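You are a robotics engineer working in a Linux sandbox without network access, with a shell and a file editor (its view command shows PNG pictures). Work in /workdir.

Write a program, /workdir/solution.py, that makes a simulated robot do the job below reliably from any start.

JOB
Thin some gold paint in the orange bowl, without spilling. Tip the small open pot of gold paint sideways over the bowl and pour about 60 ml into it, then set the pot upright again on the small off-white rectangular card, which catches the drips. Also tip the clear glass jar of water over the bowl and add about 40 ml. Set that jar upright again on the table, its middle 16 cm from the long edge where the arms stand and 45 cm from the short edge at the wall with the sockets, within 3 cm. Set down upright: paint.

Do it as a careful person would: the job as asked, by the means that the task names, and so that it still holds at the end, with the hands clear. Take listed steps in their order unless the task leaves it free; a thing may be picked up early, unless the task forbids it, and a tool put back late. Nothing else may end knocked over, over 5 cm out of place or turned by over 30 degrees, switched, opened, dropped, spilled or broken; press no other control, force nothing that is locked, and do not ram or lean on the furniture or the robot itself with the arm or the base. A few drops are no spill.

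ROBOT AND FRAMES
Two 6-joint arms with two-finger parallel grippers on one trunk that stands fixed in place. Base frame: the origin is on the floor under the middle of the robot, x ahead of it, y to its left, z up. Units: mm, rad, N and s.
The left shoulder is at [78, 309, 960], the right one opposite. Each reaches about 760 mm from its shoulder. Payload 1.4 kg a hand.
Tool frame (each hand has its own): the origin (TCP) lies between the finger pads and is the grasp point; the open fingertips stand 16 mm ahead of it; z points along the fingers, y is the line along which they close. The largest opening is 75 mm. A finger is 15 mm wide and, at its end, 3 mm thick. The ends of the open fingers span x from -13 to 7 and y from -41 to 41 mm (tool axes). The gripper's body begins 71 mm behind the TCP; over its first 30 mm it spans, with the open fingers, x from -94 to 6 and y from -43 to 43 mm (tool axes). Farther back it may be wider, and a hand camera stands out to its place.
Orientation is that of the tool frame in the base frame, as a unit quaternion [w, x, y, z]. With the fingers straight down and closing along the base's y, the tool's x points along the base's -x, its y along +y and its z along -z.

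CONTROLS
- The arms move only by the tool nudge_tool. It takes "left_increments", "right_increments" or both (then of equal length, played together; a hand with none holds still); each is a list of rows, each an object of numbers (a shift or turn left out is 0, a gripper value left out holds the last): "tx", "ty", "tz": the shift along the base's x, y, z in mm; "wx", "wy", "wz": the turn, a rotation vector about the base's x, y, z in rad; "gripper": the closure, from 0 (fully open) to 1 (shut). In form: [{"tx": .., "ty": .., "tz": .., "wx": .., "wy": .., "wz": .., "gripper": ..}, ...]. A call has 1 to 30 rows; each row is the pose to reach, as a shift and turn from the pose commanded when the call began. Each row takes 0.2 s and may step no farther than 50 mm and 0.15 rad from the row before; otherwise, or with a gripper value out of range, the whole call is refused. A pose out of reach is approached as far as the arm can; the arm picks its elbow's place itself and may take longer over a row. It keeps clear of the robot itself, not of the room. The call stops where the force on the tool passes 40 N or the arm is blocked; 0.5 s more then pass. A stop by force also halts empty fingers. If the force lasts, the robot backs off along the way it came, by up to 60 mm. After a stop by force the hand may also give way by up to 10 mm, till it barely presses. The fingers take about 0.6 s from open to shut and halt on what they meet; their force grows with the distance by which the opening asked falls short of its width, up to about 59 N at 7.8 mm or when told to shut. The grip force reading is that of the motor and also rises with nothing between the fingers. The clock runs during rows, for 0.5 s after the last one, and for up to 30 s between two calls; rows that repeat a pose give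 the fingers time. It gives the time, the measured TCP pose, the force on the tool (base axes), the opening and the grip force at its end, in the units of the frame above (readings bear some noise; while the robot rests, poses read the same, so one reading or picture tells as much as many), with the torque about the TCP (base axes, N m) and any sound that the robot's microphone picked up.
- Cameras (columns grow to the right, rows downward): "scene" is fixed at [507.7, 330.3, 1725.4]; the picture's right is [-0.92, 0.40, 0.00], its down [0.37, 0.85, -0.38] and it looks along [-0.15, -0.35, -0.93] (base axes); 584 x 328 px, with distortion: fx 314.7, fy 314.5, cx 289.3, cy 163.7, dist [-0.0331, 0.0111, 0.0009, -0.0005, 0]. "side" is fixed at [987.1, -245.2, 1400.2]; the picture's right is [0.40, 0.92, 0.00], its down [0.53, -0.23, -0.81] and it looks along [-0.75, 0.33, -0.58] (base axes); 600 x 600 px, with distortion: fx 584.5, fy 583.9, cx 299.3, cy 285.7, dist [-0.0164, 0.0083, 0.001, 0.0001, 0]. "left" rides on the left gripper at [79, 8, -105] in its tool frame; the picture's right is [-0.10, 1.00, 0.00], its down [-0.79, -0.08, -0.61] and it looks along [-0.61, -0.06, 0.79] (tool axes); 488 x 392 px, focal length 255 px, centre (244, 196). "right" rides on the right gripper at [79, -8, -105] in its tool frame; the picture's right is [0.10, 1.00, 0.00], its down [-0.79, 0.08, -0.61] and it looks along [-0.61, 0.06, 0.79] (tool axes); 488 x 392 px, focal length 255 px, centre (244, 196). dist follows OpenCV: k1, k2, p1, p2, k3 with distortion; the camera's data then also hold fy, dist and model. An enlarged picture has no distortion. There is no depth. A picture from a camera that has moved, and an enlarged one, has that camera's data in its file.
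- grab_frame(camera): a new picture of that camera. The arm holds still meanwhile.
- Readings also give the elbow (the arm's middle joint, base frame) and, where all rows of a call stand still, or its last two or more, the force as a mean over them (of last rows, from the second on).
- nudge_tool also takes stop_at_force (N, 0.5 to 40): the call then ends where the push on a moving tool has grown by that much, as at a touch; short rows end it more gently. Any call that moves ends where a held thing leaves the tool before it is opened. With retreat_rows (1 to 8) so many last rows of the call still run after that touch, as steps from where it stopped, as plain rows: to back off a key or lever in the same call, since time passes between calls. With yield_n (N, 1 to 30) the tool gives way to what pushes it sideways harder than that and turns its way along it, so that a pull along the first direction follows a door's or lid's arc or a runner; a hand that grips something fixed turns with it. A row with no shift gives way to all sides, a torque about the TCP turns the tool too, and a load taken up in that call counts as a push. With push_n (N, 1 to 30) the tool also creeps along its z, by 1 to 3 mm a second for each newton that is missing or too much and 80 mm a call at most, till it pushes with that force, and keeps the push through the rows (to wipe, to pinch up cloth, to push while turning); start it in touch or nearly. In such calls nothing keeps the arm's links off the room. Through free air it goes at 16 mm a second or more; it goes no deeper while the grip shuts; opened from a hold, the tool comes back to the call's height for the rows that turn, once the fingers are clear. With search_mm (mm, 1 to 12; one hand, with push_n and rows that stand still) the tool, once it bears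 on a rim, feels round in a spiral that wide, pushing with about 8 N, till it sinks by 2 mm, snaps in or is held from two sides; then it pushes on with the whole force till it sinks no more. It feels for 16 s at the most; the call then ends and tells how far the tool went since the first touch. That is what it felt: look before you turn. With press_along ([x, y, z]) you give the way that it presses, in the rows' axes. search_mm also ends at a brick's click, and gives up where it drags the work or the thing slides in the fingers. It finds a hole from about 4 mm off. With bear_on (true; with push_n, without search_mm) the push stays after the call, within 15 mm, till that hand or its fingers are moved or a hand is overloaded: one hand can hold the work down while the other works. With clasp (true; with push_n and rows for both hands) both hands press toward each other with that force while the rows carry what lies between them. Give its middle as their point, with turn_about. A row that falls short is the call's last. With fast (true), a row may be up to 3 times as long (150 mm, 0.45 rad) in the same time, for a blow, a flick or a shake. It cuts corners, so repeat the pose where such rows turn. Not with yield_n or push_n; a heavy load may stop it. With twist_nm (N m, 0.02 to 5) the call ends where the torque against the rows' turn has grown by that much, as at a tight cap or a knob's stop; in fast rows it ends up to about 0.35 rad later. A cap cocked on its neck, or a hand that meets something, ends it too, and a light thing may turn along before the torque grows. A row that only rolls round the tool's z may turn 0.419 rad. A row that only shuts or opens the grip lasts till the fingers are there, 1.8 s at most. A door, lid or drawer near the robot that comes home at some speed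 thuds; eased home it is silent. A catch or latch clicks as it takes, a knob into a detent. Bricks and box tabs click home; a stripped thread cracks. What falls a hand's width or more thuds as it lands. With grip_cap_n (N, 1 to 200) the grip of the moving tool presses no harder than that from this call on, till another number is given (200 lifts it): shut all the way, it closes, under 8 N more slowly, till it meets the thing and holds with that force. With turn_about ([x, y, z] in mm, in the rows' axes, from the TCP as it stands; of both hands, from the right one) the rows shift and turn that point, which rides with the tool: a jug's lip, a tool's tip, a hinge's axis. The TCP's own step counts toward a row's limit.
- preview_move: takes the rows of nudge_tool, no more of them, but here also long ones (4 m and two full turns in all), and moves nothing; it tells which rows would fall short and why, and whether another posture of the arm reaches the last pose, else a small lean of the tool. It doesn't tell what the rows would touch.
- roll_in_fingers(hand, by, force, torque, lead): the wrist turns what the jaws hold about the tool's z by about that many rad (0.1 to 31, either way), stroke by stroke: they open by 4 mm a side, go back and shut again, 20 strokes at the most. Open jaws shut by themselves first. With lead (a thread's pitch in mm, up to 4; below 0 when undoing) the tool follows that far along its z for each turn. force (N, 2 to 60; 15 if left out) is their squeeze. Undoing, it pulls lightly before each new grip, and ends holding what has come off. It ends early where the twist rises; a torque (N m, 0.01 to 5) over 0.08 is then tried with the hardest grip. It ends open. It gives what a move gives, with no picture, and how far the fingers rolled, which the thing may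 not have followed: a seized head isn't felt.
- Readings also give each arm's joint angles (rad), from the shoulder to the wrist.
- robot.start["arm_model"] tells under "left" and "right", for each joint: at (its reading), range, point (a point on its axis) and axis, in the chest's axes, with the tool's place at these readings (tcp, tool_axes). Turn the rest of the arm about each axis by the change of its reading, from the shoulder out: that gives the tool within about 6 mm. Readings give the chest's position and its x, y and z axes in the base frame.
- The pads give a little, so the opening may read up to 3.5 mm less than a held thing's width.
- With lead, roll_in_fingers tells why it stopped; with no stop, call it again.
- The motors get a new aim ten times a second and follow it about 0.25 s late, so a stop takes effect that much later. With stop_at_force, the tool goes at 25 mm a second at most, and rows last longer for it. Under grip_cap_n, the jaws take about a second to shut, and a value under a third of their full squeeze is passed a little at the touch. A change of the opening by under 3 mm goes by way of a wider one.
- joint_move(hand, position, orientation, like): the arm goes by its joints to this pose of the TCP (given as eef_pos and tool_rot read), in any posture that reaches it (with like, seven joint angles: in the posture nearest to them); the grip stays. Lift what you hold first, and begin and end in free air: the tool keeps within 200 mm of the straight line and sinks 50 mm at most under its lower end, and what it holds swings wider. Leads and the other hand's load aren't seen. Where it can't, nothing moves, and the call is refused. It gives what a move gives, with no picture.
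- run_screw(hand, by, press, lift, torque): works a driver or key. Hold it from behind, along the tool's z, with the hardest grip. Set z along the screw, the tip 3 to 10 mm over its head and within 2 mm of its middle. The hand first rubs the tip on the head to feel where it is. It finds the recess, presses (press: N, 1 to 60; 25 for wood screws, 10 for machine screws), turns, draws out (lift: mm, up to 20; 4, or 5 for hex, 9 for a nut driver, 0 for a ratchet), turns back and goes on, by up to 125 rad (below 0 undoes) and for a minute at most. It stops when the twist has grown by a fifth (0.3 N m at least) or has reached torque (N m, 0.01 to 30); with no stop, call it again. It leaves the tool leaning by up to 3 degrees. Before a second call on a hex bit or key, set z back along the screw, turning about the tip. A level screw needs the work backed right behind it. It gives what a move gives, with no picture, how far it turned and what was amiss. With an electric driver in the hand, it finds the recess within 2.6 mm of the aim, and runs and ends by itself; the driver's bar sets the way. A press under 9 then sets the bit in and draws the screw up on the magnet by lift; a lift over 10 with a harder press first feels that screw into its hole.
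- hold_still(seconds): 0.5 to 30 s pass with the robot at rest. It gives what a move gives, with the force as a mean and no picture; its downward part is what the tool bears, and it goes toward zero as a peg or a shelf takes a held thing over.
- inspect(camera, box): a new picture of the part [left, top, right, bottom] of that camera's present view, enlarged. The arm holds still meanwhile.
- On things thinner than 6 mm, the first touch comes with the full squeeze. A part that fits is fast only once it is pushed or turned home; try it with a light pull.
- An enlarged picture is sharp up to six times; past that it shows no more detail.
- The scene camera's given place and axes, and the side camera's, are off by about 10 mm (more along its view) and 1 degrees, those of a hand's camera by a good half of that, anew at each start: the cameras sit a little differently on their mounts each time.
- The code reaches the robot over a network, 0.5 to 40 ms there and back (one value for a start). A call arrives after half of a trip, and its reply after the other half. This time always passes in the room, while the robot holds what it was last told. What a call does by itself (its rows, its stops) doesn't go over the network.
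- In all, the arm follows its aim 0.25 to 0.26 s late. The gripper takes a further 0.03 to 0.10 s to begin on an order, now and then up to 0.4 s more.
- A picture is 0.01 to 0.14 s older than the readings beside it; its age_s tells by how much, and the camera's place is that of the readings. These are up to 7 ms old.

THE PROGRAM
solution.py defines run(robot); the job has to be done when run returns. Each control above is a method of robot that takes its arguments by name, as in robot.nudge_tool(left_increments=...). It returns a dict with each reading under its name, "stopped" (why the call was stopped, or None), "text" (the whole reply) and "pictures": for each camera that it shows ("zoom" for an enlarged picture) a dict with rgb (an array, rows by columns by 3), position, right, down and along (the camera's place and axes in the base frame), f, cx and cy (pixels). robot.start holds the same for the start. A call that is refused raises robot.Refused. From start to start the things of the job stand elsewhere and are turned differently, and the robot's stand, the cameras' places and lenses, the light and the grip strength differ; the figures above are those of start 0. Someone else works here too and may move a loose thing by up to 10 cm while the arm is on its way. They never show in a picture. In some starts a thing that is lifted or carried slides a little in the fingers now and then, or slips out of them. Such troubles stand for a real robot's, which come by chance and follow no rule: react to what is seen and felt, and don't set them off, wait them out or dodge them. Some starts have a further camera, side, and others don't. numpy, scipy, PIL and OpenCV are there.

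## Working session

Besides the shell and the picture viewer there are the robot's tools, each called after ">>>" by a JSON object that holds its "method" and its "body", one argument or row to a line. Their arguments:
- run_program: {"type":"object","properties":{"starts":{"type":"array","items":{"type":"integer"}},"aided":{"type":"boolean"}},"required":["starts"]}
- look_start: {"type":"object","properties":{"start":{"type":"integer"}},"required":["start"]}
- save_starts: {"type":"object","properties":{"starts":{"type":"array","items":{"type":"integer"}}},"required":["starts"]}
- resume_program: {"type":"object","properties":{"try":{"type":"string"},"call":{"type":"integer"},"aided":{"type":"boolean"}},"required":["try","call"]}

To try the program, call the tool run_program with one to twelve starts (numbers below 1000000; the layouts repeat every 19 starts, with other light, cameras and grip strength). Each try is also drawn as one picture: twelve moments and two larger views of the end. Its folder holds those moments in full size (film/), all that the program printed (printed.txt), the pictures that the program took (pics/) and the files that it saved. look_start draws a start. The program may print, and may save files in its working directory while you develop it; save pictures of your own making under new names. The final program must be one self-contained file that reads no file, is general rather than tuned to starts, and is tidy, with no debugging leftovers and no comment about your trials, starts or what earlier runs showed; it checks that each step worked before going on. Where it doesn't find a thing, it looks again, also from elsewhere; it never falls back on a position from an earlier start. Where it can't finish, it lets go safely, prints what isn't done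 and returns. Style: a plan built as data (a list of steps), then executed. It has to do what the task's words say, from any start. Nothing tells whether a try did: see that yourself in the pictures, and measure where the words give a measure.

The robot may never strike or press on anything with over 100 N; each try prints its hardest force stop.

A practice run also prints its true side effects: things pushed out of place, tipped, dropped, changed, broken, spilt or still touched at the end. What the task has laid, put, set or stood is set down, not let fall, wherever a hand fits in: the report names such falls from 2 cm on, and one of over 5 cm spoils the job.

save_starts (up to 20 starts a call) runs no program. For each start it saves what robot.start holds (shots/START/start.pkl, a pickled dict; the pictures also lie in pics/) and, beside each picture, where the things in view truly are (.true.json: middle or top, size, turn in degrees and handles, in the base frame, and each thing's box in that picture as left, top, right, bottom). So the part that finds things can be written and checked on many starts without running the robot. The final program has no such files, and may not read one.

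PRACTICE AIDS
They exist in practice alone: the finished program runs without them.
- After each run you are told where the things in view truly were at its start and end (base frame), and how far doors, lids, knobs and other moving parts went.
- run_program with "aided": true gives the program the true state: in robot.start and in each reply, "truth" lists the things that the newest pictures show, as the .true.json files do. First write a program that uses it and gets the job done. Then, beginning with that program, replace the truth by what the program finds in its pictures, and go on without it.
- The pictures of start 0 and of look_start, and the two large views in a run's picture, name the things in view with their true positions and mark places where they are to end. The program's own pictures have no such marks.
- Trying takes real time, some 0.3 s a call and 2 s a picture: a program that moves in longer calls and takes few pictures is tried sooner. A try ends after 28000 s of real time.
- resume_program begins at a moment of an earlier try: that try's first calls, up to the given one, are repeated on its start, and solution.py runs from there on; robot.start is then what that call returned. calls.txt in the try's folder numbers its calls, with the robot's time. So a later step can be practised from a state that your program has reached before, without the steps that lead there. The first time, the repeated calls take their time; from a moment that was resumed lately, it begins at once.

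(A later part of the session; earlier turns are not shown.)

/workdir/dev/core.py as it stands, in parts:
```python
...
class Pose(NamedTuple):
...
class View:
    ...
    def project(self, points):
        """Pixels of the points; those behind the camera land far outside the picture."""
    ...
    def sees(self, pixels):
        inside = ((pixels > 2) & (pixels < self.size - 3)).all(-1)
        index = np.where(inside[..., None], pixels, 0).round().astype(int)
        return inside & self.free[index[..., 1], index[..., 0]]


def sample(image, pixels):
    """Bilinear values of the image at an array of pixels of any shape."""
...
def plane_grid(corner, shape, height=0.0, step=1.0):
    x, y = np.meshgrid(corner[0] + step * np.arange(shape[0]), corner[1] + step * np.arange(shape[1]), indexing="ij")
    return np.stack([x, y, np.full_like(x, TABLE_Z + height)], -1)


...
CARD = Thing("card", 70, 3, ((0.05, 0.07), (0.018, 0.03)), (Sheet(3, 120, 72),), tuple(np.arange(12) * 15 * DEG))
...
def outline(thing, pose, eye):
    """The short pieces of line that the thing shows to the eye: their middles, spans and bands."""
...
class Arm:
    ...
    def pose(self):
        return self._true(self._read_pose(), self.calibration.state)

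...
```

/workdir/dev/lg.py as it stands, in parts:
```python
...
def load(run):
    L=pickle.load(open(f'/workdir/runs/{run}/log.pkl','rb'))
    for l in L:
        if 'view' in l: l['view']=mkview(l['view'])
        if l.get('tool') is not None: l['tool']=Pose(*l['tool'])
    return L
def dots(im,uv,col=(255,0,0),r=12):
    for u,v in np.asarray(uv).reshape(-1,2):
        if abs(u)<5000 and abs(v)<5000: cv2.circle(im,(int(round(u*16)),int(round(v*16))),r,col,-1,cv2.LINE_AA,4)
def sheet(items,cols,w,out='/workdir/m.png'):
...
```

>>> {"method": "run_program", "body": {
  "starts": [0,21,26,28],
  "aided": true
}}

```text
start 0: the program ran to its end; ended at 228 s after 94 calls; force stops 0; side effects: none; picture: runs/009_start0/film.png
truly, at the start (base frame, mm): poster paint jar middle [506.0, 75.0, 793.0], turned 27.0 degrees; bead bowl middle [372.0, -78.0, 775.0], turned 0.0 degrees; cardboard gift tag middle [535.0, 270.0, 751.0], turned -113.0 degrees; rinsing jar middle [373.0, -270.0, 795.0], turned -104.0 degrees; craft table front top [445.0, 20.0, 750.0], turned -90.0 degrees; lid middle [380.0, 170.0, 757.0], turned -90.0 degrees
truly, at the end (base frame, mm): poster paint jar middle [535.0, 268.0, 795.0], turned 50.0 degrees; bead bowl middle [372.0, -78.0, 775.0], turned 0.0 degrees; cardboard gift tag middle [535.0, 270.0, 751.0], turned -113.0 degrees; rinsing jar middle [484.0, -261.0, 795.0], turned -145.0 degrees; craft table front top [445.0, 20.0, 750.0], turned -90.0 degrees; lid middle [380.0, 170.0, 757.0], turned -90.0 degrees
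truly, parts that move: socket switch turns from 0 (shut) to 16 (open) degrees: 0 at the start, 0 to 0 on the way, 0 at the end; glue gun trigger turns from 0 (shut) to 16 (open) degrees: -0 at the start, -0 to -0 on the way, -0 at the end; glue gun stand turns from 0 (shut) to 135 (open) degrees: -0 at the start, -0 to -0 on the way, -0 at the end; glue gun switch slides from 0 (shut) to 9 (open) mm: -0 at the start, -0 to -0 on the way, -0 at the end

start 21: the program ran to its end; ended at 249 s after 100 calls; force stops 0; side effects: none; picture: runs/009_start21/film.png
truly, at the start (base frame, mm): poster paint jar middle [446.0, 144.0, 793.0], turned 173.0 degrees; bead bowl middle [396.0, -10.0, 775.0], turned -107.0 degrees; cardboard gift tag middle [401.0, 359.0, 751.0], turned 43.0 degrees; rinsing jar middle [309.0, -177.0, 795.0], turned 24.0 degrees; craft table front top [395.0, 70.0, 750.0], turned -90.0 degrees; lid middle [330.0, 220.0, 757.0], turned -90.0 degrees; glue gun stand middle [643.0, -143.0, 766.0], turned to -0.0 degrees (shut 0.0, open 135.0); loaded glue stick middle [703.0, -237.0, 868.0], turned 124.0 degrees; glue gun middle [681.0, -204.0, 778.0], turned 124.0 degrees; glue gun trigger middle [689.0, -217.0, 794.0], turned to -0.0 degrees (shut 0.0, open 16.0)
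truly, at the end (base frame, mm): poster paint jar middle [428.0, 382.0, 795.0], turned -136.0 degrees; bead bowl middle [396.0, -10.0, 775.0], turned -107.0 degrees; cardboard gift tag middle [401.0, 359.0, 751.0], turned 43.0 degrees; rinsing jar middle [429.0, -239.0, 795.0], turned -26.0 degrees; craft table front top [395.0, 70.0, 750.0], turned -90.0 degrees; lid middle [330.0, 220.0, 757.0], turned -90.0 degrees; socket switch middle [602.0, -658.0, 920.0], turned to 0.0 degrees (shut 0.0, open 16.0)
truly, parts that move: glue gun stand turns from 0 (shut) to 135 (open) degrees: -0 at the start, -0 to -0 on the way, -0 at the end; glue gun trigger turns from 0 (shut) to 16 (open) degrees: -0 at the start, -0 to -0 on the way, -0 at the end; socket switch turns from 0 (shut) to 16 (open) degrees: 0 at the start, 0 to 0 on the way, 0 at the end; glue gun switch slides from 0 (shut) to 9 (open) mm: -0 at the start, -0 to -0 on the way, -0 at the end

start 26: the program ran to its end; ended at 244 s after 96 calls; force stops 0; side effects: none; picture: runs/009_start26/film.png
truly, at the start (base frame, mm): poster paint jar middle [512.0, -27.0, 793.0], turned 156.0 degrees; bead bowl middle [351.0, -91.0, 775.0], turned -26.0 degrees; cardboard gift tag middle [467.0, 205.0, 751.0], turned -101.0 degrees; rinsing jar middle [334.0, -357.0, 795.0], turned 54.0 degrees; craft table front top [395.0, 20.0, 750.0], turned -90.0 degrees; lid middle [330.0, 170.0, 757.0], turned -90.0 degrees; glue gun stand middle [643.0, -193.0, 766.0], turned to -0.0 degrees (shut 0.0, open 135.0); loaded glue stick middle [703.0, -287.0, 868.0], turned 124.0 degrees; glue gun middle [681.0, -254.0, 778.0], turned 124.0 degrees
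truly, at the end (base frame, mm): poster paint jar middle [464.0, 205.0, 795.0], turned -175.0 degrees; bead bowl middle [351.0, -91.0, 775.0], turned -26.0 degrees; cardboard gift tag middle [467.0, 205.0, 751.0], turned -101.0 degrees; rinsing jar middle [432.0, -286.0, 795.0], turned 116.0 degrees; craft table front top [395.0, 20.0, 750.0], turned -90.0 degrees
truly, parts that move: glue gun stand turns from 0 (shut) to 135 (open) degrees: -0 at the start, -0 to -0 on the way, -0 at the end; socket switch turns from 0 (shut) to 16 (open) degrees: 0 at the start, 0 to 0 on the way, 0 at the end; glue gun trigger turns from 0 (shut) to 16 (open) degrees: -0 at the start, -0 to -0 on the way, -0 at the end; glue gun switch slides from 0 (shut) to 9 (open) mm: -0 at the start, -0 to -0 on the way, -0 at the end

start 28: the program ran to its end; ended at 245 s after 96 calls; force stops 0; side effects: none; picture: runs/009_start28/film.png
truly, at the start (base frame, mm): poster paint jar middle [614.0, 76.0, 793.0], turned 120.0 degrees; bead bowl middle [469.0, -35.0, 775.0], turned -104.0 degrees; cardboard gift tag middle [573.0, 246.0, 751.0], turned 39.0 degrees; rinsing jar middle [450.0, -288.0, 795.0], turned -113.0 degrees; craft table front top [495.0, 70.0, 750.0], turned -90.0 degrees; lid middle [430.0, 220.0, 757.0], turned -90.0 degrees
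truly, at the end (base frame, mm): poster paint jar middle [571.0, 248.0, 795.0], turned 127.0 degrees; bead bowl middle [469.0, -35.0, 775.0], turned -104.0 degrees; cardboard gift tag middle [573.0, 246.0, 751.0], turned 39.0 degrees; rinsing jar middle [531.0, -233.0, 795.0], turned -102.0 degrees; craft table front top [495.0, 70.0, 750.0], turned -90.0 degrees
truly, parts that move: socket switch turns from 0 (shut) to 16 (open) degrees: 0 at the start, 0 to 0 on the way, 0 at the end; glue gun trigger turns from 0 (shut) to 16 (open) degrees: -0 at the start, -0 to -0 on the way, -0 at the end; glue gun stand turns from 0 (shut) to 135 (open) degrees: -0 at the start, -0 to -0 on the way, -0 at the end; glue gun switch slides from 0 (shut) to 9 (open) mm: -0 at the start, -0 to -0 on the way, -0 at the end
```

```bash
cd /workdir/runs; cut -c1-200 009_start0/log.txt
```

```text
   5   3.6   move l 13 [ 230.  503. 1019.] err [ 0.6  0.1 -0.9] lat -0.4 [-0.2  0.4 -0.3] F [2.9, 2.1, 3.0] 75.0
  10   7.1   move r 13 [ 278. -451. 1020.] err [ 1.4  0.4 -0.3] lat 1.2 [ 0.   0.3 -0.1] F [4.8, -3.8, 3.2] 75.1
 106   7.1 note {'bowl': array([379. , -64.6]), 'paint pot': array([510.3,  86.9]), 'water jar': array([ 379.9, -253.1]), 'card': array([539. , 281.4])}
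 130   7.1 look 1 find_wall 1 False gap 75.1
 136  42.9   move r 9 [ 407. -387.  985.] err [-3.6 -0.  -0.2] lat -3.3 [0.2 0.4 0.4] F [-3.9, 0.0, -3.0] 75.1
 141  42.9 look 2 find_wall 2 True gap 75.1
 146  47.6   move r 5 [ 412. -407.  983.] err [ 1.6 -0.3 -2.3] lat 1.1 [ 0.1  0.8 -0.3] F [3.7, -0.7, 2.2] 75.1
 150  47.6 look 3 find_wall 3 True gap 75.1
 155  52.1   move r 8 [ 279. -454. 1019.] err [ 2.  -2.5 -0.9] lat -0.7 [-0.2  0.  -0.2] F [2.9, -0.5, 2.3] 75.1
 164  58.8   move l 29 [329. -17. 941.] err [-0.5  1.5  0.8] lat 0.6 [0.1 0.1 0.1] F [-2.4, 2.6, -1.2] 75.0
 169  58.8 look 4 look_at_bowl>locate>look_down 1 False gap 75.0
 169  58.8   there bowl True [378.6 -63.5] shift [-0.4  1.1]
 176  64.1   move l 9 [444. 108. 942.] err [-2.  -1.4  2.3] lat -2.0 [-0.4 -0.3 -0.1] F [-5.1, 3.1, -2.1] 75.0
 181  64.1 look 5 pick_up>locate>look_down 2 True gap 75.0
 181  64.1   there paint pot True [510.3  87.8] shift [0.  0.9]
 181  64.1   azimuth -25 radial -25
 189  69.7   move l 8 [460. 110. 850.] err [ 0.9 -3.1  6. ] lat -2.5 [-0.4 -0.1 -0.2] F [-0.5, 0.2, 2.2] 75.0
 195  69.7 look 6 pick_up 3 True gap 75.0
 195  69.7   mark approach [-0.5 -0.3  0. ] 0.6
 199  73.5   move l 6 [472. 106. 824.] err [-4.9  2.9 -4.1] lat 0.8 [ 0.3  0.7 -0. ] F [-2.8, 1.7, 0.9] 75.0
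 202  73.5 look 7 pick_up 4 True gap 75.0
 202  73.5   mark approach [-1.1 -1.5  0. ] 0.66
 207  77.0   move l 5 [490.  95. 813.] err [-0.7  0.6 -0.2] lat 0.2 [-0.1  0.1  0. ] F [-5.4, 2.9, 1.5] 75.0
 211  77.0 look 8 pick_up 5 True gap 75.0
 211  77.0   mark approach [-0.2  0.2  0. ] 0.66
 215  80.6   move l 6 [509.  87. 794.] err [1.1 1.1 0.1] lat 1.4 [-0.  -0.1  0.1] F [-3.4, 2.2, 1.8] 75.0
 218  80.6 look 9 pick_up 6 True gap 75.0
 218  80.6   mark approach [-0.8  0.8  0. ] 0.68
 223  83.5   grip 1.0 58.5 58.9 [511.   87.8 793.5]
 226  83.5 look 10 pick_up>check_hold 7 True gap 58.5 ves [510.5  88.1 793. ] 0.0 [([506.0, 74.0, 793.0], 0)]
 232  86.6   move l 4 [511.  88. 794.] err [2.  1.3 0.9] lat 2.0 [ 0.1 -0.   0.4] F [-4.7, 2.0, -2.8] 58.5
 237  88.8   move l 8 [507.  87. 867.] err [-2.2  1.3 -6.2] lat 0.3 [0.3 0.7 0.1] F [0.0, 0.0, -4.5] 58.5
 240  88.8 look 11 pick_up>check_hold 8 True gap 58.5 ves [506.9  87.8 866.1] 0.9 [([502.0, 75.0, 867.0], 1)]
 241  88.8   stance [-60.8 -54. ] radial -49
 251  93.9   move l 9 [385. -54. 871.] err [ 2.   0.5 -2.9] lat 2.0 [0.6 0.2 0.8] F [3.4, -2.8, -3.4] 58.5
 254  93.9 look 12 pour>check_hold 9 True gap 58.5 ves [385.6 -52.7 870.4] 0.5 [([379.0, -67.0, 872.0], 1)]
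 255  93.9   there bowl True [377.8 -61.3] shift [-0.8  2.2]
 267  99.2   move l 14 [391. -30. 871.] err [-1.5 -1.4  5.7] lat 1.8 [-1.6  0.6 -0.3] F [-2.0, 5.6, -2.4] 58.5
 270  99.2 look 13 pour>check_hold 10 True gap 58.5 ves [390.3 -30.6 870.6] 43.2 [([383.0, -45.0, 873.0], 43)]
 270  99.2   mark bowl45 [ 1.6 -2.3  0. ]
 280 103.3   move l 10 [383. -51. 866.] err [ 0.2  0.9 -6.8] lat 0.7 [ 1.5  0.  -0.1] F [2.2, -3.4, -4.0] 58.2
 283 103.3 look 14 pour>check_hold 11 True gap 58.2 ves [382.  -50.2 864.9] 1.6 [([374.0, -65.0, 867.0], 2)]
 283 103.3   azimuth -2 radial -2
 296 110.7   move l 23 [474. 283. 880.] err [-0.3 -1.3  5.8] lat -1.3 [ 0.1 -0.1 -0.4] F [-0.1, 1.0, -0.1] 58.2
 300 110.7 look 15 set_down>check_hold 12 True gap 58.2 ves [474.2 283.2 880.5] 0.3 [([470.0, 272.0, 882.0], 0)]
 301 110.7   there card True [537.5 279.9] shift [-1.5 -1.5]
 307 114.6   move l 5 [534. 280. 828.] err [-4.2 -0.7  2. ] lat -0.6 [ 0.2  0.6 -0.3] F [-4.1, 1.2, 0.2] 58.2
 310 114.6 look 16 set_down>check_hold 13 True gap 58.2 ves [532.7 279.6 826.6] 0.7 [([529.0, 268.0, 827.0], 1)]
 316 117.9   move l 5 [538. 280. 811.] err [ 0.4 -0.2  2.8] lat -0.2 [-0.1  0.3 -0.1] F [-3.2, -0.2, -0.5] 58.2
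 319 119.2   move l 4 [542. 280. 800.] err [ 4.9 -0.1  4. ] lat -0.1 [-0.  -0.9  0. ] F [0.3, -0.8, -1.2] 58.2
 322 120.6   move l 4 [539. 280. 796.] err [ 1.4  0.1 -0.9] lat 0.1 [-0.1 -0.4  0.1] F [-1.3, 0.6, 4.4] 58.2
 325 120.6 look 17 set_down>check_hold 14 True gap 58.2 ves [539.  280.2 795.2] 0.6 [([535.0, 268.0, 795.0], 0)]
 329 123.5   grip 0.0 75.1 0.0 [539.7 280.2 795.8]
 332 123.5 look 18 set_down 15 True gap 75.1
 332 123.5   mark open [ 2.4 -3.1  0. ] 0.57
 338 127.8   move l 11 [486. 282. 844.] err [ 2.6 -0.4 -1.4] lat -0.5 [ 0.  -0.1 -0.2] F [2.8, 1.0, -1.2] 75.1
 343 131.0   move l 12 [470. 277. 941.] err [-1.1  2.2  0.9] lat 2.2 [ 0.3 -0.3  0.1] F [-5.4, 0.2, -0.7] 75.1
 346 131.0 look 19 set_down>locate>look_down 16 True gap 75.1
 346 131.0   there paint pot True [539.8 278.1] shift [ 0.4 -1.9]
 346 131.0   mark placed [ 2.3 -1.8  0. ]
 354 136.5   move l 14 [328. -14. 942.] err [0.6 1.6 2.4] lat 1.6 [ 0.1 -0.3  0.3] F [-2.4, 3.5, -1.5] 75.1
 358 136.5 look 20 look_at_bowl>locate>look_down 17 True gap 75.1
 358 136.5   there bowl True [378.2 -63.9] shift [ 0.4 -2.6]
 370 145.9   move l 30 [ 232.  505. 1020.] err [ 2.2  1.2 -0. ] lat -1.0 [ 0.2 -0.1 -0.1] F [2.8, 1.6, 2.1] 75.1
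 376 150.3   move r 18 [320. -98. 944.] err [ 1.  -0.7  4.6] lat -1.2 [ 0.2 -0.4  0. ] F [0.2, -0.4, 1.2] 75.1
 379 150.3 look 21 look_at_bowl>locate>look_down 4 True gap 75.1
 380 150.3   there bowl True [375.9 -64.1] shift [-2.3 -0.2]
 385 154.7   move r 8 [ 336. -250.  945.] err [-0.2  1.1 -3.9] lat 1.2 [-0.5  0.7  0.4] F [-0.9, -0.4, -2.4] 75.1
 389 154.7 look 22 pick_up>locate>look_down 5 True gap 75.1
 389 154.7   there water jar True [ 379.6 -252.3] shift [-0.3  0.8]
 390 154.7   azimuth 49 radial 9
 400 161.9   move r 18 [ 344. -295.  846.] err [ 2.  -0.9  2.4] lat -2.1 [-0.4 -0.3 -0.3] F [1.9, -0.1, 2.5] 75.1
 403 161.9 look 23 pick_up 6 True gap 75.1
 403 161.9   mark approach [-1.1 -0.5  0. ] 0.42
 407 165.7   move r 5 [ 354. -279.  828.] err [-1.2 -0.1  0.4] lat 0.7 [0.  0.  0.3] F [-1.1, -1.1, 0.8] 75.1
 411 165.7 look 24 pick_up 7 True gap 75.1
 411 165.7   mark approach [1.1 0.  0. ] 0.42
 415 169.0   move r 5 [ 366. -268.  813.] err [-0.1  0.   0.2] lat 0.0 [ 0.1 -0.3  0.1] F [1.5, -2.2, -0.5] 75.1
 418 169.0 look 25 pick_up 8 True gap 75.1
 418 169.0   mark approach [1.3 2.  0. ] 0.56
 423 172.6   move r 6 [ 377. -252.  793.] err [-2.  -0.2 -1.1] lat 1.3 [-0.1  0.1  0.2] F [-1.7, -0.6, 0.6] 75.1
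 427 172.6 look 26 pick_up 9 True gap 75.1
 427 172.6   mark approach [1.8 2.2 0. ] 0.69
 432 176.0   grip 1.0 69.6 59.6 [ 378.  -252.4  792.7]
 434 176.0 look 27 pick_up>check_hold 10 True gap 69.6 ves [ 378.8 -251.6  795. ] 0.0 [([372.0, -269.0, 795.0], 0)]
 440 178.5   move r 4 [ 379. -253.  794.] err [-0.9 -0.7 -0.1] lat 0.2 [-0.1  0.2 -0. ] F [-2.5, 0.8, -0.5] 69.6
 445 180.6   move r 8 [ 374. -253.  867.] err [-4.8 -0.3 -5.8] lat 3.3 [-0.1  1.3 -0. ] F [0.9, -0.5, -6.2] 69.6
 449 180.6 look 28 pick_up>check_hold 11 True gap 69.6 ves [ 374.2 -251.7  869.5] 1.3 [([368.0, -269.0, 870.0], 1)]
 449 180.6   stance [48.8 54. ] radial 37
 461 185.2   move r 8 [376. -91. 870.] err [-4.9 -3.3 -2.5] lat 1.2 [-0.7  0.5  0.1] F [-2.2, -2.4, -2.3] 69.6
 464 185.2 look 29 pour>check_hold 12 True gap 69.6 ves [375.1 -91.4 871.4] 1.3 [([369.0, -106.0, 872.0], 1)]
 464 185.2   there bowl True [377.6 -65.7] shift [ 1.7 -1.6]
 484 190.2   move r 14 [ 386. -111.  869.] err [-1.2  1.9 -1. ] lat 2.2 [ 1.5  0.5 -0.1] F [-2.7, -3.3, -2.9] 69.6
 489 190.2 look 30 pour>check_hold 13 True gap 69.6 ves [ 386.2 -107.5  869.2] 43.3 [([381.0, -122.0, 869.0], 43)]
 489 190.2   mark bowl45 [0.6 0.1 0. ]
 515 194.5   move r 10 [385. -91. 871.] err [ 2.4 -1.3 -2.6] lat -2.7 [-1.6  0.2 -0.1] F [2.9, 2.0, -2.8] 69.6
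 518 194.5 look 31 pour>check_hold 14 True gap 69.6 ves [385.6 -90.6 872.3] 1.6 [([380.0, -105.0, 873.0], 2)]
 518 194.5   azimuth 8 radial 8
 533 199.9   move r 16 [ 487. -243.  825.] err [-0.7 -0.2  2.7] lat -0.1 [-0.5  0.3  0.3] F [0.6, -0.1, 1.6] 69.6
 536 199.9 look 32 set_down>check_hold 15 True gap 69.6 ves [ 489.  -242.4  826.7] 0.6 [([484.0, -260.0, 827.0], 1)]
 544 202.9   move r 5 [ 487. -243.  805.] err [-0.7 -0.2  0.1] lat -0.1 [-0.1  0.3 -0. ] F [-0.5, 1.0, -2.0] 69.6
 548 204.3   move r 4 [ 489. -243.  794.] err [0.7 0.3 1.7] lat 0.3 [0.  0.1 0. ] F [0.3, 0.1, -0.5] 69.6
 552 205.6   move r 4 [ 488. -243.  793.] err [-0.5 -0.4 -0.3] lat -0.4 [ 0.2 -0.1 -0.1] F [-2.0, 0.5, 1.2] 69.6
 555 205.6 look 33 set_down>check_hold 16 True gap 69.6 ves [ 489.  -243.   794.9] 0.1 [([484.0, -261.0, 795.0], 0)]
 560 208.0   grip 0.0 75.1 0.1 [ 487.7 -242.7  792.3]
 564 208.0 look 34 set_down 17 True gap 75.1
 564 208.0   mark open [0.7 3.3 0. ] 0.54
 573 213.1   move r 11 [ 435. -249.  842.] err [ 2.7  0.3 -0.3] lat 0.1 [ 0.1 -0.1 -0.3] F [3.7, 0.9, -1.1] 75.1
 579 216.4   move r 12 [ 420. -244.  941.] err [-1.1 -0.9  1.2] lat -0.9 [ 0.1 -0.5 -0.1] F [-3.5, -0.3, -0.6] 75.1
 583 216.4 look 35 set_down>locate>look_down 18 True gap 75.1
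 583 216.4   there water jar True [ 489.9 -242.3] shift [0.9 0.6]
 583 216.4   mark placed [0.6 1.2 0. ]
 590 221.0   move r 9 [320. -98. 939.] err [ 2.4  0.6 -1.2] lat -0.8 [-0.2  0.4 -0. ] F [3.7, 1.4, 0.7] 75.1
 593 221.0 look 36 look_at_bowl>locate>look_down 19 True gap 75.1
 593 221.0   there bowl True [376.8 -64.5] shift [-0.8  1.2]
 599 227.6   move r 18 [ 277. -452. 1017.] err [-0.5  0.  -3.4] lat -0.2 [0.  0.8 0.1] F [-0.1, 0.2, -1.8] 75.1
 599 227.6 END [ 489.3 -243.5  750. ] {'bowl': array([376.8, -64.5]), 'card': array([537.5, 279.9]), 'paint pot': array([539.8, 278.1]), 'water jar': array([ 489.9, -242.3])}
```

```bash
cd /workdir/runs; for s in 21 26 28; do echo == $s; grep -E "STOP|HUNT|SOUND|there card|mark|Trace" 009_start$s/log.txt | cut -c12-100 | sed 's/  mark //' | tr '\n' ';'; echo; done; cd ../dev; cat > t_v.py <<'E'
from lg import *
ims=[]
for s in (21,26,28):
    L=load(f'009_start{s}'); i=[k for k,l in enumerate(L) if l['tag']=='set_down>check_hold'][0]
    v=L[i]['view']; im=v.rgb.copy(); im[~v.free]//=2; dots(im,v.project(outline(CARD,Pose(*L[i]['places']['card']),v.pose.p)[0]),(0,255,0),16); dots(im,v.project(outline(CARD,Pose(*L[i+1]['places']['card']),v.pose.p)[0]),r=16); ims.append((s,im[:260]))
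L=load('009_start0')
for l in L[1:4]:
    v=l['view']; g=plane_grid((280,-850),(260,480)); px=v.project(g); im=(sample(v.rgb,px)*v.sees(px)[...,None]).astype(np.uint8); im[::6,850-713]=(255,0,0); ims.append(('rect',im))
sheet(ims,3,488)
E
python3 t_v.py
```

```text
== 21
approach [ 4.9 -5.2  0. ] 0.61;approach [-4.1  5.4  0. ] 0.51;approach [-3.3  0.8  0. ] 0.57;approach [-7.   5.1  0. ] 0.58;bowl45 [-10.4   5.4   0. ];  there card False [410.2 389.8] shift [14.6 15. ];  there card True [422.  399.2] shift [11.8  9.4];open [ 5.1 -1.2  0. ] 0.45;placed [ 3.9 -1.1  0. ];approach [4.1 4.7 0. ] 0.49;approach [2.1 6.  0. ] 0.41;approach [1.9 4.9 0. ] 0.43;approach [-2.4  2.9  0. ] 0.41;bowl45 [-0.5  0.4  0. ];open [2.3 0.6 0. ] 0.4;placed [1.3 0.8 0. ];
== 26
approach [-1.3  0.2  0. ] 0.63;approach [-0.6  2.9  0. ] 0.65;approach [-4.6  3.7  0. ] 0.72;approach [-1.9  0.3  0. ] 0.64;bowl45 [ 0.8 -0.1  0. ];  there card True [479.9 175.4] shift [-1.8  1.8];open [0.5 1.9 0. ] 0.47;placed [ 0.9 -0.7  0. ];approach [ 5.7 -5.6  0. ] 0.39;approach [-0.4 -4.3  0. ] 0.41;approach [ 2.1 -3.   0. ] 0.38;approach [ 0.3 -1.   0. ] 0.4;bowl45 [-0.2  0.2  0. ];open [ 2.8 -0.1  0. ] 0.51;placed [0.7 0.1 0. ];
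== 28
approach [-1.3  0.4  0. ] 0.65;approach [-0.8  0.2  0. ] 0.65;approach [-3.8  2.4  0. ] 0.67;approach [ 1.1 -2.4  0. ] 0.64;bowl45 [ 2.  -2.3  0. ];  there card True [578.  224.3] shift [-2.3  1.2];open [0.9 3.7 0. ] 0.62;placed [1.1 0.9 0. ];approach [3.5 0.  0. ] 0.47;approach [ 1.5 -0.8  0. ] 0.49;approach [2.1 0.4 0. ] 0.45;approach [ 0.3 -0.5  0. ] 0.38;bowl45 [ 0.6 -1.2  0. ];open [2.3 0.8 0. ] 0.45;placed [0.6 2.  0. ];
```

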